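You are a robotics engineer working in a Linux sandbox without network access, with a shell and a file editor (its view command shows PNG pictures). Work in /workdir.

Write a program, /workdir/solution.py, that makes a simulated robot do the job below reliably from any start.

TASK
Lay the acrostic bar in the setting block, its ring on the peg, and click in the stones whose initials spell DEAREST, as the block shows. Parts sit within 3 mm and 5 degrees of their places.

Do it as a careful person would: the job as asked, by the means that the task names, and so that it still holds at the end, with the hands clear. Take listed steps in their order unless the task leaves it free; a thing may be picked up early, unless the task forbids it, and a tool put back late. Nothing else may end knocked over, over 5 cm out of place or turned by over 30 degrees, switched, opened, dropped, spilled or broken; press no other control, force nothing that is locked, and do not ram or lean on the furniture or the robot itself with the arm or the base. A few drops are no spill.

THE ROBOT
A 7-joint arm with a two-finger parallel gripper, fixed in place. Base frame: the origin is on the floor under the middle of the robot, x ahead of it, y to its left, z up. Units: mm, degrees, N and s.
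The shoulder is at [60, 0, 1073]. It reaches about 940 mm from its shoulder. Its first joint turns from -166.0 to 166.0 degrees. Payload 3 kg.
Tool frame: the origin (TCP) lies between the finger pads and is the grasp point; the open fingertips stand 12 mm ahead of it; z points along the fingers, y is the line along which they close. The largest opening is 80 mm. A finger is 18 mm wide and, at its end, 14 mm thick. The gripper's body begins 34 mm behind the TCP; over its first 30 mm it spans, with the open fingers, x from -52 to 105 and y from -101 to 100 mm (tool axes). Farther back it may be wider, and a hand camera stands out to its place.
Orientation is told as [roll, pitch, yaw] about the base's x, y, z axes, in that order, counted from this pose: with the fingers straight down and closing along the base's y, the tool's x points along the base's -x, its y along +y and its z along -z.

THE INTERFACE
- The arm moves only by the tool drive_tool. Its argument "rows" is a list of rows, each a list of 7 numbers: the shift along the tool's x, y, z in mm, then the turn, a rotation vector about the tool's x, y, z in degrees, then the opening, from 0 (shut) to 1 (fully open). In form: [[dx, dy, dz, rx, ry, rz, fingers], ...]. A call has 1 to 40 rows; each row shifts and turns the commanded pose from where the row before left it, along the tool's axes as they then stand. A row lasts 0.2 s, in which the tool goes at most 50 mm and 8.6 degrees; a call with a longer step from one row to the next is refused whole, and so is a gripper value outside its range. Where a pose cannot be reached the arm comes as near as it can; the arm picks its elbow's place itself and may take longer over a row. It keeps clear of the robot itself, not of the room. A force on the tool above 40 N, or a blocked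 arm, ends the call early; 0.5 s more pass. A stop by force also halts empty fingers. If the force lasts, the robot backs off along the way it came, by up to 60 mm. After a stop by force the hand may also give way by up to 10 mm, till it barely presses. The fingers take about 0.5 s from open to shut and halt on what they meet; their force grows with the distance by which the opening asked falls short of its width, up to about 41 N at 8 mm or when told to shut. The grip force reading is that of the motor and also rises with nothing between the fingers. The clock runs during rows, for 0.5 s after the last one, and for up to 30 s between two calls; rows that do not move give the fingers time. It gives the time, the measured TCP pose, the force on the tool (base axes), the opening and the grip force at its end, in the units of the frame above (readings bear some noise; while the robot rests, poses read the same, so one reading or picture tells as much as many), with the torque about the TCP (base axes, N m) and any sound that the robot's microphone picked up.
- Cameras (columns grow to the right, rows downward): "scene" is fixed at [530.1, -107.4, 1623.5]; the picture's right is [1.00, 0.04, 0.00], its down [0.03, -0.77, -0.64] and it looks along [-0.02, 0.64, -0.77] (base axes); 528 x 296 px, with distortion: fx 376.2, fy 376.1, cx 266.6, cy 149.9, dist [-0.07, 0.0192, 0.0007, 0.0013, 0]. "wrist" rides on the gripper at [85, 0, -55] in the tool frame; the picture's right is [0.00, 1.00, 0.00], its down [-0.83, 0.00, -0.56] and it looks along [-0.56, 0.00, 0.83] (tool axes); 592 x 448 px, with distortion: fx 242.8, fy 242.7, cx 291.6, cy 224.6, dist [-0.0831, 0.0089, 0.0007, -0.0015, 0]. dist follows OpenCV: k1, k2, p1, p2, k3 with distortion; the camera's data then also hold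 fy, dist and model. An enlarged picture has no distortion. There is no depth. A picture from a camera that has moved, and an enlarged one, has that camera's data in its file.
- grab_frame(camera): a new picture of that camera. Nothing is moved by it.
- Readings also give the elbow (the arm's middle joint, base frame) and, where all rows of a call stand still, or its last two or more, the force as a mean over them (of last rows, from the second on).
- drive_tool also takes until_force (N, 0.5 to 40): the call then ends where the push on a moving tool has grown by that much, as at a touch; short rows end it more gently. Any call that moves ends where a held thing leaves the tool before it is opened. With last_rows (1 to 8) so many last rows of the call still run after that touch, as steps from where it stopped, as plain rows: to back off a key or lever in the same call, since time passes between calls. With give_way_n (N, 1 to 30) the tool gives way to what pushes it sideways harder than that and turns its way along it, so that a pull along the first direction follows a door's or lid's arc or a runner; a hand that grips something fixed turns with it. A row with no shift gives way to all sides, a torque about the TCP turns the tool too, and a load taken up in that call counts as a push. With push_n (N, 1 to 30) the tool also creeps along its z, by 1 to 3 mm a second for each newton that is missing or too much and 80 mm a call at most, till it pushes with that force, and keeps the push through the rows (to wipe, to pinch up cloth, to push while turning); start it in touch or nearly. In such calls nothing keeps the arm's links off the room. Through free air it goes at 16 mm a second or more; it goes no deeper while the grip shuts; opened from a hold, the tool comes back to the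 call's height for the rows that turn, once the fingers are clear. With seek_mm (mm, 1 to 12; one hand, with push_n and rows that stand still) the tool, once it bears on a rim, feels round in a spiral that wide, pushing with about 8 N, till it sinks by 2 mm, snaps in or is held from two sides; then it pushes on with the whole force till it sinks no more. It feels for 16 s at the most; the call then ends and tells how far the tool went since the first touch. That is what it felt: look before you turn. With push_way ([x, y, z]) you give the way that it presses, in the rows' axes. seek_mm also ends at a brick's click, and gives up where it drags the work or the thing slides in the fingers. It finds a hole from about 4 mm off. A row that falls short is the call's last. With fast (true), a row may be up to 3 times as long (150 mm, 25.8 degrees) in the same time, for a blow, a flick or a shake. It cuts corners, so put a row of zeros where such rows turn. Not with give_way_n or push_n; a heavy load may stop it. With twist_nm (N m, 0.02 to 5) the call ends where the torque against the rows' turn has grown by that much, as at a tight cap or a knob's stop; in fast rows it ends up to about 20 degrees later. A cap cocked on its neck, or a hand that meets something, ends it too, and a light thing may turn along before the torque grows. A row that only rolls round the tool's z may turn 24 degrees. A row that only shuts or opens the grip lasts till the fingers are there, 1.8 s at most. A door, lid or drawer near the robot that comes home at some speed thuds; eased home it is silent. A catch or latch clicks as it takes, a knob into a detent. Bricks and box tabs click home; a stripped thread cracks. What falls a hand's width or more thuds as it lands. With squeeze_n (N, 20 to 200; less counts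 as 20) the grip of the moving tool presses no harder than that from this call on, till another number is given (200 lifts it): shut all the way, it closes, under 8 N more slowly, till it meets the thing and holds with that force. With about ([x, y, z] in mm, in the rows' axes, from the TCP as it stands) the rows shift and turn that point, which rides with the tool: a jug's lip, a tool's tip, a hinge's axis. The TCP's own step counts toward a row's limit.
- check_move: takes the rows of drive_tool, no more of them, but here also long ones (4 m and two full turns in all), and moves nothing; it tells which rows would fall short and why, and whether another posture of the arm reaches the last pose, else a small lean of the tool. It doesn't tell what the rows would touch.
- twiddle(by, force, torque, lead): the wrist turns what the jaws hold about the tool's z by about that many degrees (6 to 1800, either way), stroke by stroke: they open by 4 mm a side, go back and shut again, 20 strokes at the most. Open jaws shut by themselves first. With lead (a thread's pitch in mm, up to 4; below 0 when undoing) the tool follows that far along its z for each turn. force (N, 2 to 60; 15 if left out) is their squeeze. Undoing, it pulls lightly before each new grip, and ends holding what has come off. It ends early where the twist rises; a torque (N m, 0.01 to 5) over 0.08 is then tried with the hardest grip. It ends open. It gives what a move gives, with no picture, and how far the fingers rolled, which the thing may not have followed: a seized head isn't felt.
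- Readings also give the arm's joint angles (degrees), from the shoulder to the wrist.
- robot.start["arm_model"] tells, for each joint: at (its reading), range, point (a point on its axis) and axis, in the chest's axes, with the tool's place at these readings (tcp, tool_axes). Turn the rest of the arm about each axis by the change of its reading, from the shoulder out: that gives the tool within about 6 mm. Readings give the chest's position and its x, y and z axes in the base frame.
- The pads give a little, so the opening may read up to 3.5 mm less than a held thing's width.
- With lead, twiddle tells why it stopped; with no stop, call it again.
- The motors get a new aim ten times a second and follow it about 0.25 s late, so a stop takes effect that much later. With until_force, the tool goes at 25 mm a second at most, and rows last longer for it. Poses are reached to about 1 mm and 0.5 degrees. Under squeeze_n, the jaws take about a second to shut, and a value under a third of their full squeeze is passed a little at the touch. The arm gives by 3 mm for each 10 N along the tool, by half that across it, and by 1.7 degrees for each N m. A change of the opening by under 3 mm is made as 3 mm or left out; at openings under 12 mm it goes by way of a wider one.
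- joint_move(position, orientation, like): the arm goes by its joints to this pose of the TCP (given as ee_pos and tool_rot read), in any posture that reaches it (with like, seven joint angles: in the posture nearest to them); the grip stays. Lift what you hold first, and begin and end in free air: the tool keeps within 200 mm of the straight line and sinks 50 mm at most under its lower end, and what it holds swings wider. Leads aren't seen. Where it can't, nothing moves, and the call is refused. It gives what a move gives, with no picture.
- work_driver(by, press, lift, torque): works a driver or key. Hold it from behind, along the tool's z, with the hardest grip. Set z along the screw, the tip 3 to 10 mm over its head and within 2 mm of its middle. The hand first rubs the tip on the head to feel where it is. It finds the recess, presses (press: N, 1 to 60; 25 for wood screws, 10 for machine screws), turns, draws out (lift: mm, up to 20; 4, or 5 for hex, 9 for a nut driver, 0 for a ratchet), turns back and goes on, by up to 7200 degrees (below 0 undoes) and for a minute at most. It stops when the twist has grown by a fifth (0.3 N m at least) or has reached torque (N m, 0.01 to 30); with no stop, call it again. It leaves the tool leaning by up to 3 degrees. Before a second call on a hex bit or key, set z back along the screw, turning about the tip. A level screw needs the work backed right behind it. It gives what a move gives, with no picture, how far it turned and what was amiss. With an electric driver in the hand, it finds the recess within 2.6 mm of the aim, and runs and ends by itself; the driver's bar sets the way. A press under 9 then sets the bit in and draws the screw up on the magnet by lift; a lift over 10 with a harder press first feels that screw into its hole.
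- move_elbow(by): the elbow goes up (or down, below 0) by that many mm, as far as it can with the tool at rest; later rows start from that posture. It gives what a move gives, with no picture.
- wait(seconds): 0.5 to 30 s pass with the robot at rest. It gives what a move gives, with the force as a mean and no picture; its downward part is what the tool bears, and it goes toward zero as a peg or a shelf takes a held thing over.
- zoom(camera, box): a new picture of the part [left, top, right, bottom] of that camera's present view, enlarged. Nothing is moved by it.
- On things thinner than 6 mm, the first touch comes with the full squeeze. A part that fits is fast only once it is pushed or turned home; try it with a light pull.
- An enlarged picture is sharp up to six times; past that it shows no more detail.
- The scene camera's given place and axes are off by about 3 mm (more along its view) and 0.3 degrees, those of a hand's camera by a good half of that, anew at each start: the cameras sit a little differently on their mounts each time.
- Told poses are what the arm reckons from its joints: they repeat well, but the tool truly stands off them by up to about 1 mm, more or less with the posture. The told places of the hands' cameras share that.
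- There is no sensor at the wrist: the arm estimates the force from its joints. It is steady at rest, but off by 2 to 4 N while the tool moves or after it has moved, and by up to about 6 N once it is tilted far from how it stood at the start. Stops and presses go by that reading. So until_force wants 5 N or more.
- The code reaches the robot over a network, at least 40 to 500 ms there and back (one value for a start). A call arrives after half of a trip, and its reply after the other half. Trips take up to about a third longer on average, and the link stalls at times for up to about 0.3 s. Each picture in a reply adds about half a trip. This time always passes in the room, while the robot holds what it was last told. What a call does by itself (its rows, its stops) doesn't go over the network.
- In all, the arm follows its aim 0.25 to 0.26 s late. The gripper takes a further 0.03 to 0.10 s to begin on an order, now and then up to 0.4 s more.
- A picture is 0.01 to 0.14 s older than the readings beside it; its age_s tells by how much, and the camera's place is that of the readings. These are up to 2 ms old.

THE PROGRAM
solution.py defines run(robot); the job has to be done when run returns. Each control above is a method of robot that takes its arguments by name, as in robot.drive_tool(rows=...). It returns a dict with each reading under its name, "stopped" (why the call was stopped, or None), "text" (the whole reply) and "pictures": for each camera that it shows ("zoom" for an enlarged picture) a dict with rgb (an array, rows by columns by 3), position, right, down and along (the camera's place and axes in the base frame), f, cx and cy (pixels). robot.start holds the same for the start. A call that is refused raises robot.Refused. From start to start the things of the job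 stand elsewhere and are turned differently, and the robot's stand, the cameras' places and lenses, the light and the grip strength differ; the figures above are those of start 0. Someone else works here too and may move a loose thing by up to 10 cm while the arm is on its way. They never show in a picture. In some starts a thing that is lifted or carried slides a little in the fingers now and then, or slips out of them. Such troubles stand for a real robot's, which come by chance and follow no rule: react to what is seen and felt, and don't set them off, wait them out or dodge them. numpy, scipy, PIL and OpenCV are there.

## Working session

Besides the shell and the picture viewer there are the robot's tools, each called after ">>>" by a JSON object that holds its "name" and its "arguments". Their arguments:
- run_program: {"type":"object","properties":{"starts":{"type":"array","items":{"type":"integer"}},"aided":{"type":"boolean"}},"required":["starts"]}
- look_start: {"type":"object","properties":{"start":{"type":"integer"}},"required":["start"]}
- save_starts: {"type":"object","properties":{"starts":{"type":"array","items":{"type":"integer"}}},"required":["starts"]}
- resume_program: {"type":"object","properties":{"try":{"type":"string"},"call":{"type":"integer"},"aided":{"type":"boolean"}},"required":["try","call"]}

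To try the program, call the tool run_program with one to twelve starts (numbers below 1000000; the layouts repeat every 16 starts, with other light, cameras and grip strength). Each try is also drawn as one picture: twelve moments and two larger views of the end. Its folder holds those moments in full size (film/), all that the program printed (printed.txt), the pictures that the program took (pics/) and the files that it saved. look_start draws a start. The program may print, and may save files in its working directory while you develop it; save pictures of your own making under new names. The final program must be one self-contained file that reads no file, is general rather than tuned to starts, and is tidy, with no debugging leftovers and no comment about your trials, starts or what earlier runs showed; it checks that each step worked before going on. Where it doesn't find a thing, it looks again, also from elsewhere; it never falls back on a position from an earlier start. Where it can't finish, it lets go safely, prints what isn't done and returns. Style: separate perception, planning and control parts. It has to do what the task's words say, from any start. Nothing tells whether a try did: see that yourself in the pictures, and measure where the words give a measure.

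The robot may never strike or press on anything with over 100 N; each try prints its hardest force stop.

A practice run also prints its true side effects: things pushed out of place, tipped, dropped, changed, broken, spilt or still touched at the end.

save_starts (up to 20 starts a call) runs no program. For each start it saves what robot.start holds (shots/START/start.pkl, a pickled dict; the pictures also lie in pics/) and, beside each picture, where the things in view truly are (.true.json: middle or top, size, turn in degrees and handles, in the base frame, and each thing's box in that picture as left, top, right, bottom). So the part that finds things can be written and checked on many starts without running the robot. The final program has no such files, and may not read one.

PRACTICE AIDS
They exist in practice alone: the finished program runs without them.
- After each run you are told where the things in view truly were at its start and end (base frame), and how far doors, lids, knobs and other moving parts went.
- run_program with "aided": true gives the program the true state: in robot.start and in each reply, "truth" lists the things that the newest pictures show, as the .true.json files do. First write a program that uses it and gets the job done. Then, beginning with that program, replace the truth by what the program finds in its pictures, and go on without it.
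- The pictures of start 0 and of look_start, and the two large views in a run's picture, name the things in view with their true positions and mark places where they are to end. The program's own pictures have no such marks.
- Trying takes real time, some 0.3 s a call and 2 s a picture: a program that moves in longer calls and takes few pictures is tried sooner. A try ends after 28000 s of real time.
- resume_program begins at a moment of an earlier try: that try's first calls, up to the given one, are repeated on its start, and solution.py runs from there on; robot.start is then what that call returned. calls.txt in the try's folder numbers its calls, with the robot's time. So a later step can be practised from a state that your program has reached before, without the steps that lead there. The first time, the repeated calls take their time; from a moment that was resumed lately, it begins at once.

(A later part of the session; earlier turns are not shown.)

>>> {"name": "run_program", "arguments": {"starts": [280,281,282,283,284,285,286,287,288,289,291,295]}}

```text
start 280: the program ran to its end; ended at 390 s after 223 calls; force stops 0; side effects: none; picture: runs/029_start280/film.png
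truly, at the start (base frame, mm): acrostic bar middle [496.0, 579.0, 774.0], turned -46.0 degrees; sapphire stone middle [280.0, 711.0, 769.0], turned 139.0 degrees; emerald stone middle [267.0, 663.0, 769.0], turned -43.0 degrees; ruby stone middle [680.0, 449.0, 769.0], turned 96.0 degrees; topaz stone middle [609.0, 448.0, 769.0], turned -175.0 degrees; diamond stone middle [400.0, 739.0, 769.0], turned 127.0 degrees; emerald stone middle [424.0, 469.0, 769.0], turned -5.0 degrees; amethyst stone middle [340.0, 715.0, 769.0], turned -166.0 degrees; jet stone middle [375.0, 598.0, 774.0], turned -45.0 degrees; stone stand middle [447.0, 518.0, 765.0], turned -45.0 degrees; coral stone middle [502.0, 471.0, 774.0], turned -45.0 degrees; bar rest middle [503.0, 573.0, 765.0], turned -46.0 degrees
truly, at the end (base frame, mm): acrostic bar middle [554.0, 630.0, 781.0], turned -45.0 degrees; sapphire stone middle [593.0, 592.0, 788.0], turned 118.0 degrees; emerald stone middle [528.0, 656.0, 788.0], turned -61.0 degrees; ruby stone middle [560.0, 624.0, 788.0], turned 103.0 degrees; topaz stone middle [609.0, 575.0, 788.0], turned -172.0 degrees; diamond stone middle [511.0, 673.0, 788.0], turned 103.0 degrees; emerald stone middle [577.0, 608.0, 788.0], turned -24.0 degrees; amethyst stone middle [544.0, 640.0, 788.0], turned 178.0 degrees; jet stone middle [375.0, 598.0, 774.0], turned -45.0 degrees; stone stand middle [447.0, 518.0, 765.0], turned -45.0 degrees; coral stone middle [502.0, 471.0, 774.0], turned -45.0 degrees; bar rest middle [502.0, 573.0, 765.0], turned -46.0 degrees
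truly, parts that move: punch drawer slides from 0 (shut) to 135 (open) mm: 0 at the start, 0 to 0 on the way, 0 at the end; punch lever turns from -18 (shut) to 8 (open) degrees: -18 at the start, -18 to -18 on the way, -18 at the end; punch ram slides from -18 (shut) to 8 (open) mm: -17.6 at the start, -17.6 to -17.6 on the way, -17.6 at the end
Setback: stopped in row 5: the held thing left the tool; the commanded pose is now the measured one
The bar is laid and spells DEAREST.

start 281: the program ran to its end; ended at 443 s after 240 calls; force stops 0; side effects: none; picture: runs/029_start281/film.png
truly, at the start (base frame, mm): acrostic bar middle [550.0, 505.0, 774.0], turned -37.0 degrees; sapphire stone middle [461.0, 594.0, 769.0], turned 160.0 degrees; emerald stone middle [391.0, 651.0, 769.0], turned 57.0 degrees; ruby stone middle [569.0, 346.0, 769.0], turned -133.0 degrees; topaz stone middle [729.0, 437.0, 769.0], turned 81.0 degrees; diamond stone middle [761.0, 412.0, 769.0], turned 177.0 degrees; emerald stone middle [705.0, 285.0, 769.0], turned 149.0 degrees; amethyst stone middle [669.0, 369.0, 769.0], turned -120.0 degrees; coral stone middle [573.0, 400.0, 774.0], turned -45.0 degrees; stone stand middle [518.0, 448.0, 765.0], turned -45.0 degrees; bar rest middle [558.0, 500.0, 765.0], turned -37.0 degrees; jet stone middle [445.0, 528.0, 774.0], turned -45.0 degrees
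truly, at the end (base frame, mm): acrostic bar middle [624.0, 560.0, 781.0], turned -45.0 degrees; sapphire stone middle [664.0, 521.0, 788.0], turned 142.0 degrees; emerald stone middle [647.0, 537.0, 788.0], turned 38.0 degrees; ruby stone middle [631.0, 553.0, 788.0], turned 164.0 degrees; topaz stone middle [680.0, 504.0, 788.0], turned 82.0 degrees; diamond stone middle [582.0, 602.0, 788.0], turned -7.0 degrees; emerald stone middle [598.0, 586.0, 788.0], turned 177.0 degrees; amethyst stone middle [615.0, 569.0, 788.0], turned -115.0 degrees; coral stone middle [573.0, 400.0, 774.0], turned -45.0 degrees; stone stand middle [518.0, 448.0, 765.0], turned -45.0 degrees; bar rest middle [558.0, 500.0, 765.0], turned -37.0 degrees; jet stone middle [445.0, 528.0, 774.0], turned -45.0 degrees
truly, parts that move: punch drawer slides from 0 (shut) to 135 (open) mm: 0 at the start, 0 to 0 on the way, 0 at the end
Setback: the stone is not where it was
The bar is laid and spells DEAREST.

start 282: the program ran to its end; ended at 348 s after 194 calls; force stops 0; side effects: none; picture: runs/029_start282/film.png
truly, at the start (base frame, mm): acrostic bar middle [524.0, 381.0, 774.0], turned -46.0 degrees; sapphire stone middle [673.0, 239.0, 769.0], turned 25.0 degrees; emerald stone middle [577.0, 235.0, 769.0], turned 154.0 degrees; ruby stone middle [390.0, 556.0, 769.0], turned 61.0 degrees; topaz stone middle [419.0, 615.0, 769.0], turned -144.0 degrees; diamond stone middle [390.0, 372.0, 769.0], turned -164.0 degrees; emerald stone middle [623.0, 263.0, 769.0], turned 23.0 degrees; amethyst stone middle [541.0, 219.0, 769.0], turned -140.0 degrees
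truly, at the end (base frame, mm): acrostic bar middle [554.0, 489.0, 781.0], turned -45.0 degrees; sapphire stone middle [593.0, 450.0, 788.0], turned 33.0 degrees; emerald stone middle [528.0, 515.0, 788.0], turned 138.0 degrees; ruby stone middle [560.0, 483.0, 788.0], turned 34.0 degrees; topaz stone middle [609.0, 434.0, 788.0], turned -178.0 degrees; diamond stone middle [511.0, 531.0, 788.0], turned 153.0 degrees; emerald stone middle [577.0, 466.0, 788.0], turned 27.0 degrees; amethyst stone middle [544.0, 499.0, 788.0], turned -117.0 degrees
truly, parts that move: punch drawer slides from 0 (shut) to 135 (open) mm: 0 at the start, 0 to 0 on the way, 0 at the end; punch lever turns from -18 (shut) to 8 (open) degrees: -18 at the start, -18 to -18 on the way, -18 at the end; punch ram slides from -18 (shut) to 8 (open) mm: -17.6 at the start, -17.6 to -17.6 on the way, -17.6 at the end
The bar is laid and spells DEAREST.

start 283: the program ran to its end; ended at 359 s after 191 calls; force stops 0; side effects: none; picture: runs/029_start283/film.png
truly, at the start (base frame, mm): acrostic bar middle [586.0, 466.0, 774.0], turned -51.0 degrees; sapphire stone middle [571.0, 354.0, 769.0], turned 98.0 degrees; emerald stone middle [740.0, 386.0, 769.0], turned 118.0 degrees; ruby stone middle [531.0, 592.0, 769.0], turned -53.0 degrees; topaz stone middle [567.0, 631.0, 769.0], turned -45.0 degrees; diamond stone middle [737.0, 272.0, 769.0], turned -133.0 degrees; emerald stone middle [470.0, 652.0, 769.0], turned -4.0 degrees; amethyst stone middle [501.0, 410.0, 769.0], turned -128.0 degrees; jet stone middle [481.0, 492.0, 774.0], turned -45.0 degrees; stone stand middle [554.0, 412.0, 765.0], turned -45.0 degrees; bar rest middle [592.0, 459.0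, 765.0], turned -51.0 degrees; coral stone middle [608.0, 365.0, 774.0], turned -45.0 degrees; setting block middle [654.0, 513.0, 773.0], turned -45.0 degrees
truly, at the end (base frame, mm): acrostic bar middle [660.0, 524.0, 781.0], turned -45.0 degrees; sapphire stone middle [699.0, 485.0, 788.0], turned 175.0 degrees; emerald stone middle [634.0, 550.0, 788.0], turned 130.0 degrees; ruby stone middle [667.0, 518.0, 788.0], turned -61.0 degrees; topaz stone middle [716.0, 469.0, 788.0], turned -77.0 degrees; diamond stone middle [618.0, 566.0, 788.0], turned -100.0 degrees; emerald stone middle [683.0, 501.0, 788.0], turned -22.0 degrees; amethyst stone middle [650.0, 534.0, 788.0], turned 174.0 degrees; jet stone middle [481.0, 492.0, 774.0], turned -45.0 degrees; stone stand middle [554.0, 412.0, 765.0], turned -45.0 degrees; bar rest middle [592.0, 459.0, 765.0], turned -51.0 degrees; coral stone middle [608.0, 365.0, 774.0], turned -45.0 degrees; setting block middle [654.0, 513.0, 773.0], turned -45.0 degrees
truly, parts that move: punch drawer slides from 0 (shut) to 135 (open) mm: 0 at the start, 0 to 0 on the way, 0 at the end; punch lever turns from -18 (shut) to 8 (open) degrees: -18 at the start, -18 to -18 on the way, -18 at the end; punch ram slides from -18 (shut) to 8 (open) mm: -17.6 at the start, -17.6 to -17.6 on the way, -17.6 at the end
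The bar is laid and spells DEAREST.

start 284: the program ran to its end; ended at 370 s after 197 calls; force stops 0; side effects: none; picture: runs/029_start284/film.png
truly, at the start (base frame, mm): acrostic bar middle [753.0, -154.0, 774.0], turned -88.0 degrees; sapphire stone middle [739.0, 111.0, 769.0], turned 48.0 degrees; emerald stone middle [789.0, -296.0, 769.0], turned 41.0 degrees; ruby stone middle [626.0, -149.0, 769.0], turned -178.0 degrees; topaz stone middle [819.0, 64.0, 769.0], turned -156.0 degrees; diamond stone middle [726.0, -340.0, 769.0], turned -123.0 degrees; emerald stone middle [776.0, 11.0, 769.0], turned 168.0 degrees; amethyst stone middle [651.0, -273.0, 769.0], turned -16.0 degrees; jet stone middle [688.0, -42.0, 774.0], turned -90.0 degrees
truly, at the end (base frame, mm): acrostic bar middle [838.0, -147.0, 781.0], turned -90.0 degrees; sapphire stone middle [838.0, -202.0, 788.0], turned 37.0 degrees; emerald stone middle [838.0, -110.0, 788.0], turned 43.0 degrees; ruby stone middle [838.0, -156.0, 788.0], turned -171.0 degrees; topaz stone middle [838.0, -225.0, 788.0], turned -149.0 degrees; diamond stone middle [838.0, -87.0, 788.0], turned -102.0 degrees; emerald stone middle [838.0, -179.0, 788.0], turned 169.0 degrees; amethyst stone middle [838.0, -133.0, 788.0], turned 92.0 degrees; jet stone middle [688.0, -42.0, 774.0], turned -90.0 degrees
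truly, parts that move: punch drawer slides from 0 (shut) to 135 (open) mm: 0 at the start, 0 to 0 on the way, 0 at the end; punch lever turns from -18 (shut) to 8 (open) degrees: -18 at the start, -18 to -18 on the way, -18 at the end; punch ram slides from -18 (shut) to 8 (open) mm: -17.6 at the start, -17.6 to -17.6 on the way, -17.6 at the end
The bar is laid and spells DEAREST.

start 285: the program ran to its end; ended at 336 s after 195 calls; force stops 0; side effects: none; picture: runs/029_start285/film.png
truly, at the start (base frame, mm): acrostic bar middle [418.0, 587.0, 774.0], turned -44.0 degrees; sapphire stone middle [354.0, 490.0, 769.0], turned 77.0 degrees; emerald stone middle [610.0, 398.0, 769.0], turned -44.0 degrees; ruby stone middle [423.0, 420.0, 769.0], turned -70.0 degrees; topaz stone middle [337.0, 711.0, 769.0], turned 107.0 degrees; diamond stone middle [262.0, 651.0, 769.0], turned 65.0 degrees; emerald stone middle [678.0, 429.0, 769.0], turned 78.0 degrees; amethyst stone middle [612.0, 458.0, 769.0], turned -147.0 degrees; coral stone middle [467.0, 436.0, 774.0], turned -45.0 degrees; stone stand middle [412.0, 483.0, 765.0], turned -45.0 degrees
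truly, at the end (base frame, mm): acrostic bar middle [519.0, 595.0, 781.0], turned -45.0 degrees; sapphire stone middle [558.0, 556.0, 788.0], turned 10.0 degrees; emerald stone middle [542.0, 572.0, 788.0], turned -51.0 degrees; ruby stone middle [525.0, 588.0, 788.0], turned -136.0 degrees; topaz stone middle [574.0, 540.0, 788.0], turned 70.0 degrees; diamond stone middle [477.0, 637.0, 788.0], turned 44.0 degrees; emerald stone middle [493.0, 621.0, 788.0], turned 80.0 degrees; amethyst stone middle [509.0, 605.0, 788.0], turned -155.0 degrees; coral stone middle [467.0, 436.0, 774.0], turned -45.0 degrees; stone stand middle [412.0, 483.0, 765.0], turned -45.0 degrees
truly, parts that move: punch drawer slides from 0 (shut) to 135 (open) mm: 0 at the start, 0 to 0 on the way, 0 at the end; punch lever turns from -18 (shut) to 8 (open) degrees: -18 at the start, -18 to -18 on the way, -18 at the end; punch ram slides from -18 (shut) to 8 (open) mm: -17.6 at the start, -17.6 to -17.6 on the way, -17.6 at the end
The bar is laid and spells DEAREST.

start 286: the program ran to its end; ended at 390 s after 185 calls; force stops 0; side effects: none; picture: runs/029_start286/film.png
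truly, at the start (base frame, mm): acrostic bar middle [482.0, 505.0, 774.0], turned -46.0 degrees; sapphire stone middle [603.0, 285.0, 769.0], turned 142.0 degrees; emerald stone middle [402.0, 428.0, 769.0], turned 141.0 degrees; ruby stone middle [676.0, 393.0, 769.0], turned 62.0 degrees; topaz stone middle [708.0, 315.0, 769.0], turned 68.0 degrees; diamond stone middle [702.0, 421.0, 769.0], turned 60.0 degrees; emerald stone middle [377.0, 607.0, 769.0], turned 135.0 degrees; amethyst stone middle [641.0, 328.0, 769.0], turned 18.0 degrees; jet stone middle [375.0, 528.0, 774.0], turned -45.0 degrees; stone stand middle [448.0, 448.0, 765.0], turned -45.0 degrees; coral stone middle [502.0, 400.0, 774.0], turned -45.0 degrees; bar rest middle [489.0, 499.0, 765.0], turned -46.0 degrees; setting block middle [548.0, 548.0, 773.0], turned -45.0 degrees
truly, at the end (base frame, mm): acrostic bar middle [554.0, 559.0, 781.0], turned -45.0 degrees; sapphire stone middle [593.0, 521.0, 788.0], turned 145.0 degrees; emerald stone middle [528.0, 585.0, 788.0], turned 94.0 degrees; ruby stone middle [560.0, 553.0, 788.0], turned 66.0 degrees; topaz stone middle [609.0, 504.0, 788.0], turned 71.0 degrees; diamond stone middle [512.0, 602.0, 788.0], turned 33.0 degrees; emerald stone middle [577.0, 537.0, 788.0], turned 108.0 degrees; amethyst stone middle [544.0, 569.0, 788.0], turned 24.0 degrees; jet stone middle [375.0, 528.0, 774.0], turned -45.0 degrees; stone stand middle [448.0, 448.0, 765.0], turned -45.0 degrees; coral stone middle [502.0, 400.0, 774.0], turned -45.0 degrees; bar rest middle [489.0, 498.0, 765.0], turned -46.0 degrees; setting block middle [548.0, 548.0, 773.0], turned -45.0 degrees
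truly, parts that move: punch drawer slides from 0 (shut) to 135 (open) mm: 0 at the start, 0 to 0 on the way, 0 at the end; punch ram slides from -18 (shut) to 8 (open) mm: -17.6 at the start, -17.6 to -17.6 on the way, -17.6 at the end
The bar is laid and spells DEAREST.

start 287: the program ran to its end; ended at 417 s after 210 calls; force stops 0; side effects: none; picture: runs/029_start287/film.png
truly, at the start (base frame, mm): acrostic bar middle [497.0, 503.0, 774.0], turned -47.0 degrees; sapphire stone middle [562.0, 390.0, 768.0], turned -89.0 degrees; emerald stone middle [343.0, 637.0, 769.0], turned 171.0 degrees; ruby stone middle [367.0, 593.0, 769.0], turned -50.0 degrees; topaz stone middle [636.0, 401.0, 769.0], turned 66.0 degrees; diamond stone middle [286.0, 694.0, 769.0], turned -39.0 degrees; emerald stone middle [598.0, 313.0, 769.0], turned 159.0 degrees; amethyst stone middle [474.0, 352.0, 769.0], turned 45.0 degrees; jet stone middle [375.0, 528.0, 774.0], turned -45.0 degrees; stone stand middle [447.0, 448.0, 765.0], turned -45.0 degrees; coral stone middle [502.0, 400.0, 774.0], turned -45.0 degrees; bar rest middle [503.0, 496.0, 765.0], turned -47.0 degrees; setting block middle [548.0, 548.0, 773.0], turned -45.0 degrees
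truly, at the end (base frame, mm): acrostic bar middle [554.0, 560.0, 781.0], turned -45.0 degrees; sapphire stone middle [593.0, 521.0, 788.0], turned 107.0 degrees; emerald stone middle [577.0, 537.0, 788.0], turned 135.0 degrees; ruby stone middle [560.0, 553.0, 788.0], turned -97.0 degrees; topaz stone middle [609.0, 505.0, 788.0], turned 74.0 degrees; diamond stone middle [511.0, 602.0, 788.0], turned -69.0 degrees; emerald stone middle [528.0, 586.0, 788.0], turned 162.0 degrees; amethyst stone middle [544.0, 569.0, 788.0], turned 8.0 degrees; jet stone middle [375.0, 528.0, 774.0], turned -45.0 degrees; stone stand middle [447.0, 448.0, 765.0], turned -45.0 degrees; coral stone middle [502.0, 400.0, 774.0], turned -45.0 degrees; bar rest middle [503.0, 496.0, 765.0], turned -47.0 degrees; setting block middle [548.0, 548.0, 773.0], turned -45.0 degrees
truly, parts that move: punch drawer slides from 0 (shut) to 135 (open) mm: 0 at the start, 0 to 0 on the way, 0 at the end; punch lever turns from -18 (shut) to 8 (open) degrees: -18 at the start, -18 to -18 on the way, -18 at the end; punch ram slides from -18 (shut) to 8 (open) mm: -17.6 at the start, -17.6 to -17.6 on the way, -17.6 at the end
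The bar is laid and spells DEAREST.

start 288: the program ran to its end; ended at 379 s after 187 calls; force stops 0; side effects: none; picture: runs/029_start288/film.png
truly, at the start (base frame, mm): acrostic bar middle [558.0, 490.0, 774.0], turned -44.0 degrees; sapphire stone middle [367.0, 632.0, 769.0], turned 108.0 degrees; emerald stone middle [483.0, 613.0, 769.0], turned 119.0 degrees; ruby stone middle [695.0, 380.0, 769.0], turned 138.0 degrees; topaz stone middle [406.0, 702.0, 769.0], turned 84.0 degrees; diamond stone middle [720.0, 296.0, 769.0], turned 155.0 degrees; emerald stone middle [759.0, 426.0, 769.0], turned 170.0 degrees; amethyst stone middle [782.0, 345.0, 769.0], turned 49.0 degrees
truly, at the end (base frame, mm): acrostic bar middle [625.0, 559.0, 781.0], turned -45.0 degrees; sapphire stone middle [664.0, 521.0, 788.0], turned 88.0 degrees; emerald stone middle [648.0, 537.0, 788.0], turned 103.0 degrees; ruby stone middle [631.0, 553.0, 788.0], turned 151.0 degrees; topaz stone middle [680.0, 504.0, 788.0], turned 66.0 degrees; diamond stone middle [582.0, 602.0, 788.0], turned -162.0 degrees; emerald stone middle [599.0, 585.0, 788.0], turned 149.0 degrees; amethyst stone middle [615.0, 569.0, 788.0], turned 56.0 degrees
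truly, parts that move: punch drawer slides from 0 (shut) to 135 (open) mm: 0 at the start, 0 to 0 on the way, 0 at the end
The bar is laid and spells DEAREST.

start 289: the program ran to its end; ended at 471 s after 248 calls; force stops 0; side effects: none; picture: runs/029_start289/film.png
truly, at the start (base frame, mm): acrostic bar middle [555.0, 511.0, 774.0], turned -46.0 degrees; sapphire stone middle [471.0, 443.0, 769.0], turned 79.0 degrees; emerald stone middle [673.0, 413.0, 769.0], turned 2.0 degrees; ruby stone middle [485.0, 709.0, 769.0], turned -152.0 degrees; topaz stone middle [756.0, 421.0, 769.0], turned -109.0 degrees; diamond stone middle [678.0, 278.0, 769.0], turned -109.0 degrees; emerald stone middle [698.0, 336.0, 769.0], turned -106.0 degrees; amethyst stone middle [552.0, 347.0, 769.0], turned -12.0 degrees
truly, at the end (base frame, mm): acrostic bar middle [624.0, 560.0, 781.0], turned -45.0 degrees; sapphire stone middle [664.0, 521.0, 788.0], turned 20.0 degrees; emerald stone middle [647.0, 537.0, 788.0], turned 14.0 degrees; ruby stone middle [631.0, 553.0, 788.0], turned 147.0 degrees; topaz stone middle [680.0, 505.0, 788.0], turned -139.0 degrees; diamond stone middle [582.0, 602.0, 788.0], turned -63.0 degrees; emerald stone middle [598.0, 586.0, 788.0], turned -88.0 degrees; amethyst stone middle [615.0, 569.0, 788.0], turned 10.0 degrees
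truly, parts that move: punch drawer slides from 0 (shut) to 135 (open) mm: 0 at the start, 0 to 0 on the way, 0 at the end; punch lever turns from -18 (shut) to 8 (open) degrees: -18 at the start, -18 to -18 on the way, -18 at the end; punch ram slides from -18 (shut) to 8 (open) mm: -17.6 at the start, -17.6 to -17.6 on the way, -17.6 at the end
The bar is laid and spells DEAREST.

start 291: the program ran to its end; ended at 396 s after 221 calls; force stops 0; side effects: none; picture: runs/029_start291/film.png
truly, at the start (base frame, mm): acrostic bar middle [631.0, 475.0, 774.0], turned -44.0 degrees; sapphire stone middle [452.0, 631.0, 769.0], turned 165.0 degrees; emerald stone middle [533.0, 634.0, 769.0], turned 24.0 degrees; ruby stone middle [543.0, 431.0, 769.0], turned -69.0 degrees; topaz stone middle [522.0, 582.0, 769.0], turned 177.0 degrees; diamond stone middle [419.0, 576.0, 769.0], turned -50.0 degrees; emerald stone middle [730.0, 402.0, 769.0], turned -170.0 degrees; amethyst stone middle [819.0, 329.0, 769.0], turned -169.0 degrees; jet stone middle [516.0, 528.0, 774.0], turned -45.0 degrees
truly, at the end (base frame, mm): acrostic bar middle [696.0, 560.0, 781.0], turned -45.0 degrees; sapphire stone middle [735.0, 521.0, 788.0], turned 153.0 degrees; emerald stone middle [719.0, 537.0, 788.0], turned 28.0 degrees; ruby stone middle [702.0, 553.0, 788.0], turned -90.0 degrees; topaz stone middle [751.0, 505.0, 788.0], turned 164.0 degrees; diamond stone middle [653.0, 602.0, 788.0], turned -39.0 degrees; emerald stone middle [670.0, 586.0, 788.0], turned -161.0 degrees; amethyst stone middle [686.0, 569.0, 788.0], turned -159.0 degrees; jet stone middle [516.0, 528.0, 774.0], turned -45.0 degrees
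truly, parts that move: punch drawer slides from 0 (shut) to 135 (open) mm: 0 at the start, 0 to 0 on the way, 0 at the end; punch lever turns from -18 (shut) to 8 (open) degrees: -18 at the start, -18 to -18 on the way, -18 at the end; punch ram slides from -18 (shut) to 8 (open) mm: -17.6 at the start, -17.6 to -17.6 on the way, -17.6 at the end
Setback: stopped in row 4: the held thing left the tool; the commanded pose is now the measured one
The bar is laid and spells DEAREST.

start 295: the program ran to its end; ended at 523 s after 262 calls; force stops 0; side effects: none; picture: runs/029_start295/film.png
truly, at the start (base frame, mm): acrostic bar middle [570.0, 573.0, 774.0], turned -47.0 degrees; sapphire stone middle [391.0, 733.0, 769.0], turned 19.0 degrees; emerald stone middle [696.0, 450.0, 769.0], turned -50.0 degrees; ruby stone middle [828.0, 441.0, 769.0], turned -159.0 degrees; topaz stone middle [721.0, 370.0, 769.0], turned 21.0 degrees; diamond stone middle [425.0, 553.0, 769.0], turned 58.0 degrees; emerald stone middle [721.0, 516.0, 769.0], turned -60.0 degrees; amethyst stone middle [520.0, 751.0, 769.0], turned -47.0 degrees; coral stone middle [579.0, 476.0, 774.0], turned -44.0 degrees; stone stand middle [524.0, 522.0, 765.0], turned -44.0 degrees
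truly, at the end (base frame, mm): acrostic bar middle [625.0, 630.0, 781.0], turned -45.0 degrees; sapphire stone middle [664.0, 591.0, 788.0], turned 0.0 degrees; emerald stone middle [599.0, 656.0, 788.0], turned -37.0 degrees; ruby stone middle [789.0, 503.0, 768.0], turned -158.0 degrees; topaz stone middle [680.0, 575.0, 788.0], turned 40.0 degrees; diamond stone middle [583.0, 673.0, 788.0], turned -66.0 degrees; emerald stone middle [648.0, 608.0, 788.0], turned -44.0 degrees; amethyst stone middle [615.0, 640.0, 788.0], turned -95.0 degrees; coral stone middle [579.0, 476.0, 774.0], turned -44.0 degrees; stone stand middle [524.0, 522.0, 765.0], turned -44.0 degrees
truly, parts that move: punch drawer slides from 0 (shut) to 135 (open) mm: 0 at the start, 0 to 0 on the way, 0 at the end
Setback: the stone cannot be gripped where it lies
Setback: the stone cannot be gripped where it lies
Setback: the stone cannot be gripped where it lies
Setback: the stone cannot be gripped where it lies
Setback: the stone cannot be gripped where it lies
Setback: the stone cannot be gripped where it lies
Setback: the stone cannot be gripped where it lies
Setback: the stone cannot be gripped where it lies
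Setback: the stone cannot be gripped where it lies
Setback: the stone cannot be gripped where it lies
Setback: the stone cannot be gripped where it lies
Setback: the stone cannot be gripped where it lies
Setback: the stone cannot be gripped where it lies
Setback: the stone cannot be gripped where it lies
Setback: the stone cannot be gripped where it lies
Setback: the stone cannot be gripped where it lies
Not done: the ruby in socket 4 has not clicked in.
```

```bash
cd /workdir/dev; grep -v '^ #' ../runs/029_start295/out.txt | cut -c1-200 | sed -n '1,4p;/=== slot 3/,/=== slot 4/p' | head -30; cat t243.py t244.py
```

```text
calib 7 [-0.42, -1.86, -0.03] [605.66, 604.46, 778.16] -44.81 0.13
stand [-0.5, -116.01, -8.02] 0.56 0.46 0.5
survey [('sapphire', [-243.0, -63.0]), ('amethyst', [-165.0, 40.0]), (None, [-91.0, -166.0]), (None, [-108.0, -114.0]), (None, [72.0, -113.0]), ('emerald', [172.0, -48.0]), ('emerald', [143.0, 16.0]),
study bar [569.62, 572.97, 773.54] -46.88 0.73 0.8 None
=== slot 3
measure [812.68, 428.95, 768.16] 42.95 124.46 0.059427813 diamond None
measure [808.65, 426.08, 768.09] 83.04 -132.98 0.08772095 diamond None
measure [789.35, 502.61, 767.82] 91.6 -67.95 0.56 ruby None
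SETBACK the stone cannot be gripped where it lies 
measure [789.36, 502.89, 767.73] 89.81 -67.59 0.62 ruby None
SETBACK the stone cannot be gripped where it lies 
measure [578.75, 475.75, 774.19] 0.4 27.16 0.65 coral None
measure [449.98, 601.45, 774.23] 0.24 -8.46 0.73 jet None
measure [789.13, 502.62, 767.8] 91.42 -67.97 0.57 ruby None
SETBACK the stone cannot be gripped where it lies 
measure [789.6, 502.7, 767.74] 89.89 -67.48 0.63 ruby None
SETBACK the stone cannot be gripped where it lies 
measure [789.2, 502.61, 767.8] 91.55 -67.98 0.58 ruby None
SETBACK the stone cannot be gripped where it lies 
measure [789.41, 502.49, 767.74] 89.78 -67.49 0.63 ruby None
SETBACK the stone cannot be gripped where it lies 
measure [789.1, 502.7, 767.8] 91.51 -67.83 0.58 ruby None
SETBACK the stone cannot be gripped where it lies 
measure [789.43, 502.7, 767.73] 89.77 -67.48 0.63 ruby None
SETBACK the stone cannot be gripped where it lies 
measure [789.22, 502.81, 767.81] 90.89 -67.71 0.57 ruby None
SETBACK the stone cannot be gripped where it lies 
measure [789.42, 502.59, 767.73] 89.78 -67.45 0.64 ruby None
SETBACK the stone cannot be gripped where it lies 
measure [789.14, 502.85, 767.8] 91.72 -68.04 0.57 ruby None
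from lib import *
C=load(sys.argv[1]); S=[]; ims=[]
for n,kw,r in C[:24]:
    if n=='zoom' and kw['camera']=='wrist' and len(S)<7:
        v=View(r['pictures']['zoom']); s=sight_legend(v)
        if s: S.append((v,*s))
M,B,e=calibrate(S); P(M.p,B.p,B.yaw,e)
for v,b,px in S:
    d=B(ROW[1:]); P(((v.project(d,v.told@M)-px)/v.scale(d)[:,None]).T, b.p, b.yaw)
    im=v.rgb[...,::-1].copy()
    for p in px: cv2.circle(im,tuple(np.rint(p).astype(int).tolist()),2,(255,255,0),-1)
    ims.append(im)
for k in range(7):
    M,B,e=calibrate(S[:k]+S[k+1:]); P(k,M.p,B.p,B.yaw,e)
mont(ims,3,'/workdir/tmp/m.png',0.8)
from lib import *
import pickle
def load0(run):
    out=[]
    with open('/workdir/runs/'+run+'/calls.pkl','rb') as f:
        while True:
            try: out.append(pickle.load(f))
            except EOFError: return out
def told(p): return Pose(np.array(p['position'],float),np.stack([p[k] for k in ('right','down','along')],1).astype(float))
for run in sys.argv[1:]:
    run=run.rstrip('/').split('/')[-1]
    C=load0(run); cam=toolpose(C,0).inverse()@told(C[1][2]['pictures']['wrist']); o=[]
    for i,(n,kw,r) in enumerate(C):
        if n=='zoom' and kw['camera']=='wrist':
            d=(toolpose(C,i)@cam).inverse()@told(r['pictures']['zoom'])
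            o.append((i,round(float(np.linalg.norm(d.p)),2),round(float(np.degrees(Rotation.from_matrix(d.R).magnitude())),2),r['pictures']['zoom'].get('age_s')))
    a=np.array([x[1:3] for x in o]); print(run,len(o),np.median(a,0),[x for x in o if x[1]>0.8 or x[2]>0.35])
    if len(sys.argv)==2: print(o[:12]); print(C[5][2]['text'], C[5][2].keys())
```

```bash
cd /workdir/dev; ls; wc -l p*.py; cat p6_grasp.py
```

```text
L.py
a1.py
a10.py
a11.py
a12.py
a13.py
a14.py
a2.py
a3.py
a4.py
a5.py
a6.py
a7.py
a8.py
a9.py
b1.py
b10.py
b11.py
b12.py
b13.py
b14.py
b15.py
b16.py
b17.py
b18.py
b19.py
b2.py
b20.py
b21.py
b3.py
b4.py
b5.py
b6.py
b7.py
b8.py
b9.py
bak
base.py
build.sh
dev.sh
devtail.py
e1.py
e2.py
e3.py
e4.py
final.sh
lay.py
lib.py
mc.py
mont.py
old_arm0.py
p0_head.py
p1_models.py
p2_view.py
p3_block.py
p4_things.py
p5_plan.py
p6_grasp.py
p7_arm.py
p8_job.py
sub.py
t238.py
t243.py
t244.py
tail_drop1.py
tail_drop2.py
util.py
  100 p0_head.py
  157 p1_models.py
  191 p2_view.py
   95 p3_block.py
  226 p4_things.py
  211 p5_plan.py
  237 p6_grasp.py
  114 p7_arm.py
  552 p8_job.py
 1883 total

# ======================================================================
# Planning: views, grasps and places
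# ======================================================================

BAR_HOLDS = (-15, -35, 10, 30, -50, 50)         # along the bar, between the guides of its bed
BAR_OPENINGS = (36.0, 33.0, 30.0, 28.5, 27.0)   # to go down round the bar
BAR_RELEASE = 29.0
STONE_OPENING = 23.0    # to go down round a stone
STONE_RELEASE = 18.5    # to let go of one between its neighbours
TILTS = (-15, -10, -5, 0, 5, 10, 15, 20, 25, 30, 35, 40)
TURNING_HOLD = np.array([-3.0, 0.0, 8.8])   # a stone's middle, for tilting it either way near the table
CORNER_HOLDS = grid((-6, 6, 5), (0, 0, 1), (8, 10.5, 2))    # the same, for getting one out of a tight place
NO_WAY = -math.inf


def best_of(options):
    """Of (score, plan) pairs, the plan with the highest score, or None if none will do."""
    score, plan = max(options, key=lambda option: option[0], default=(NO_WAY, None))
    return plan if score > NO_WAY else None


def view_pose(camera, target, distance, heading, tilt, dip=0.0):
    """The tool pose that shows target from distance, dip above the picture's middle."""
    axes = tool_axes(heading, tilt)
    sight = axes @ turn("y", -dip) @ camera.axis
    return Pose(target - distance * sight - axes @ camera.p, axes)


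def ease(tool, opening, prisms, least_gap=1.0):
    """How good a tool pose is for room and reach."""
    cost = strain(tool)
    if cost == math.inf:
        return NO_WAY
    gap = room(tool(hand_points(opening)), prisms)
    return min(gap, 4.5) - cost if gap > least_gap else NO_WAY


@dataclass
class Grasp:
    """A way to take a thing: the tool's pose, the thing's pose in it, the opening on the way down."""
    tool: Pose
    held: Pose
    opening: float
    release_tilt: float = 0.0
    sets: bool = False

    def like(self, other):
        return (np.linalg.norm(self.tool.p - other.tool.p) < 15
                and (abs(tool_angles(self.tool) - tool_angles(other.tool)) < (25, 12, 90)).all())


def plan_bar_grasp(bench):
    """The best grasp across the bar's width with which it can be laid in its bed, or None.

    The fingers' sloping backs may come nearer to things than their tips to the bar.
    """
    prisms, options = bench.prisms(bench.bar), []
    for flip, along, lift, opening in itertools.product((0, 180), BAR_HOLDS, (1.4, 2.8), BAR_OPENINGS):
        held = Pose(np.array([along, 0.0, FINGERTIP[1] - BAR_THICKNESS + lift]), tool_axes(flip, 0)).inverse()
        tool = bench.bar @ held.inverse()
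        gap = min(room(tool(hand_points(opening)), prisms) + 1.2, opening / 2 - BAR_HALF[1], 5.0)
        if gap > 0.0 and plan_bar_release(bench.block, held):
            penalty = flip / 180 + abs(along + 15) / 20 + lift + strain(tool)
            options.append((gap - penalty, Grasp(tool, held, opening)))
    return best_of(options)


def plan_bar_release(block, held):
    """The tool pose in which the held bar, or a finger, touches down in the bed, or None.

    Where upright fingers do not reach, the bar rolls on its lower edge as little as it must.
    """
    points = np.concatenate([hand_points(2 * BAR_HALF[1]), held(BAR_POINTS)])
    for roll in sorted(range(-24, 25), key=abs):
        edge = np.array([0.0, -math.copysign(BAR_HALF[1], roll), 1.0 - BAR_THICKNESS])
        tool = (block @ BAR_ON_BLOCK).turned_about(edge, turn("x", roll)) @ held.inverse()
        tool = tool.shifted((block.p[2] - tool(points)[:, 2].min()) * UP)
        if strain(tool) < math.inf:
            return tool
    return None


def hold_for_setting(tilt):
    """Where a stone belongs between the pads if the hand is to set it at this tilt.

    The lowest corner of the fingers stays above the cup's bottom and near the stone's axis.
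    """
    slope, over = math.radians(abs(tilt)), CUP_HALF - 1.0
    along = np.clip(1.2 / max(math.tan(slope), 1e-3), 3.3, FINGERTIP[0])
    x = -FINGERTIP[0] + along * math.cos(slope) + over * math.sin(slope)
    z = FINGERTIP[1] + along * math.sin(slope) - over * math.cos(slope)
    return Pose(np.array([math.copysign(1.0, tilt) * x, 0.0, z]), tool_axes(0.0, tilt).T)


def ways_to_reach(bench, place, held, opening):
    """(ease, tool pose) for each heading with which held, a frame in the hand, gets upright to place."""
    prisms = bench.prisms(bench.bar)
    tools = [level_pose(place, bench.bar.yaw + yaw) @ held.inverse() for yaw in range(0, 360, 3)]
    return [(ease(tool, opening, prisms, 0.0) - 0.002 * abs(tool_angles(tool)[0] - outward(tool.p) - 110), tool)
            for tool in tools]


def plan_setting(bench, slot, held):
    """The best tool pose that puts a stone, held like this, into its seat, or None."""
    return best_of(ways_to_reach(bench, bench.seat(slot), held, STONE_RELEASE))


def plan_touch(bench, place):
    """The tool pose in which the shut fingers' lowest edge touches place, or None."""
    edge = np.array([1.0 - FINGERTIP[0], 0.0, FINGERTIP[1]])
    return best_of((score - 0.03 * tilt, tool) for tilt in TILTS if tilt >= 10
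                   for score, tool in ways_to_reach(bench, place, Pose(edge, tool_axes(0.0, tilt).T), 0.0))


def plan_drag_to_bed(bench):
    """The point of the bar's top at the end that is most out of place, and the shift it needs."""
    handles = np.array([(-80.0, 0.0, 0.0), (57.0, 0.0, 0.0)])
    shifts = ((bench.block @ BAR_ON_BLOCK)(handles) - bench.bar(handles)) * (1, 1, 0)
    worst = np.linalg.norm(shifts, axis=1).argmax()
    return bench.bar(handles[worst]), shifts[worst]


def plan_drag_out(bench):
    """A point of the bar's top and the shift that draws the bar to where it can be gripped, or None.

    The way keeps off the fixtures, and if it can, off the stones too.
    """
    top = bench.bar(BAR_POINTS[BAR_POINTS[:, 2] == 0.0])
    fixtures, prisms, shifts = bench.fixtures(), bench.prisms(bench.bar), []
    for heading in range(0, 360, 10):
        way, crowding = turn("z", bench.block.yaw + heading)[:, 0], 0.0
        for length in range(10, 150, 10):
            if room(top + length * way, fixtures) < min(room(top, fixtures), 0.0) - 3.0:
                break
            crowding += max(-room(top + length * way, prisms), 0.0)
            shifts.append((length + 3.0 * crowding, length * way))
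    for _, shift in sorted(shifts, key=lambda option: option[0]):
        if plan_bar_grasp(replace(bench, bar=bench.bar.shifted(shift))):
            return bench.bar((70.0 * unit(shift) @ bench.bar.R[:, 0], 0.0, 0.0)), shift + 4.0 * unit(shift)
    return None


class StonePlanner:
    """Plans how stones get into one socket.

    A stone that leans too far to be set at once is turned from one resting lean to the next.
    """

    def __init__(self, bench, slot):
        self.bench = bench
        ways = {tilt: ways_to_reach(bench, bench.seat(slot), hold_for_setting(tilt), STONE_RELEASE)
                for tilt in TILTS}
        self.settings = {tilt: max(score for score, _ in options) for tilt, options in ways.items()}

    @staticmethod
    def _ways(pose):
        """Headings for the hand, each with the stone's lean toward it."""
        if not 15 < pose.lean < 165:
            return [(heading, 180.0 * round(pose.lean / 180)) for heading in range(0, 360, 10)]
        return [(bearing(pose.axis), pose.lean), (bearing(pose.axis) + 180, -pose.lean)]

    def _to_set(self, pose):
        for (heading, lean), (tilt, setting) in itertools.product(self._ways(pose), self.settings.items()):
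            if TILTS[0] - 3 <= tilt + lean <= TILTS[-1] + 3:
                held, axes = hold_for_setting(tilt), tool_axes(heading, tilt + lean)
                tool = Pose(pose.p - axes @ held.p, axes)
                yield setting - 0.03 * abs(tilt - 5), Grasp(tool, held, STONE_OPENING, tilt, sets=True)

    def _to_turn(self, pose, next_lean):
        for (heading, lean), tilt, sign in itertools.product(self._ways(pose), TILTS, (1, -1)):
            release = wrap(tilt - lean + sign * next_lean)
            if TILTS[0] <= release <= TILTS[-1]:
                held, axes = Pose(TURNING_HOLD, tool_axes(0.0, tilt - lean).T), tool_axes(heading, tilt)
                tool = Pose(pose.p - axes @ held.p, axes)
                yield -0.08 * max(abs(tilt - 11), abs(release - 11)), Grasp(tool, held, STONE_OPENING, release)

    @staticmethod
    def _to_shift(pose, holds, gaps):
        for askew, tilt, hold, gap in itertools.product(range(0, 360, 15), TILTS, holds, gaps):
            axes = tool_axes(bearing(pose.axis) + askew, tilt)
            held = Pose(hold, axes.T @ pose.R)
            opening = round(2 * (abs(held(STONE_POINTS)[:, 1]).max() + gap))
            merit = gap - 4.0 * abs(held.axis[1]) - 0.4 * np.linalg.norm(hold - TURNING_HOLD) - 0.04 * abs(tilt - 11)
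            yield merit, Grasp(Pose(pose.p - axes @ hold, axes), held, opening, tilt)

    @staticmethod
    def _best(options, stone, prisms, least_gap=1.0):
        def score(merit, grasp):
            roundabout = abs(tool_angles(grasp.tool)[0] - outward(grasp.tool.p) - 120)
            repeats = sum(grasp.like(failed) for failed in stone.failed if failed)
            if repeats > 1:
                return NO_WAY
            return merit + ease(grasp.tool, grasp.opening, prisms, least_gap) - 0.004 * roundabout - 3.0 * repeats

        return best_of((score(merit, grasp), grasp) for merit, grasp in options)

    def _advance(self, stone, prisms, wanted):
        """A grasp that sets the stone or turns it nearer to upright, or None."""
        pose = stone.pose
        grasp = self._best(self._to_set(pose), stone, prisms) if wanted else None
        nearer = [lean for lean in RESTING_LEANS[1:] if lean < pose.lean - 20]
        return grasp or (self._best(self._to_turn(pose, nearer[-1]), stone, prisms) if nearer else None)

    def _retrieve(self, stone):
        """The grasp that takes a stone out of the surroundings and reaches least far into them, or None."""
        around = self.bench.surroundings()
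        options = [(merit + 0.1 * room(grasp.tool(hand_points(grasp.opening)), around), grasp)
                   for merit, grasp in self._to_shift(stone.pose, [TURNING_HOLD], [4.0])]
        return self._best(options, stone, self.bench.things(stone))

    def grasp(self, stone, wanted):
        """The best grasp of a stone, or None. If it cannot be advanced it is shifted into the open."""
        prisms = self.bench.prisms(stone)
        return (self._advance(stone, prisms, wanted)
                or self._best(self._to_shift(stone.pose, [TURNING_HOLD], [4.0]), stone, prisms)
                or self._best(self._to_shift(stone.pose, CORNER_HOLDS, [2.0, 4.0]), stone, prisms, 0.0)
                or self._retrieve(stone))

    def place(self, grasp):
        """The tool pose that puts a held stone on a free part of the table, or None."""
        bench, prisms = self.bench, self.bench.prisms()
        spots = bench.block(grid((-240, 240, 25), (FRONT_LINE, 40, 7), (-BLOCK_HEIGHT, 0, 1)))
        free = np.array([room(spot[None] + 3 * UP, prisms) for spot in spots])
        cost = (0.005 * np.linalg.norm(spots - grasp.tool.p, axis=1) - 0.01 * bench.block.local(spots)[:, 1]
                + 0.03 * np.maximum(np.hypot(*(spots - SHOULDER)[:, :2].T) - 720, 0) - 0.2 * free)
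        fallback = None
        for spot, off in itertools.product(spots[np.argsort(cost)[:30]], (135, 100, 170, 70, 0, -45, 45, -80)):
            axes = tool_axes(outward(spot) + off, grasp.release_tilt)
            lying = Pose(spot, axes @ grasp.held.R)
            lying = lying.shifted(resting_height(lying.lean) * UP)
            tool = lying @ grasp.held.inverse()
            if ease(tool, grasp.opening, prisms) > 3.0:
                fallback = fallback or tool
                if self._advance(Stone(lying), prisms, True):
                    return tool
        return fallback
```

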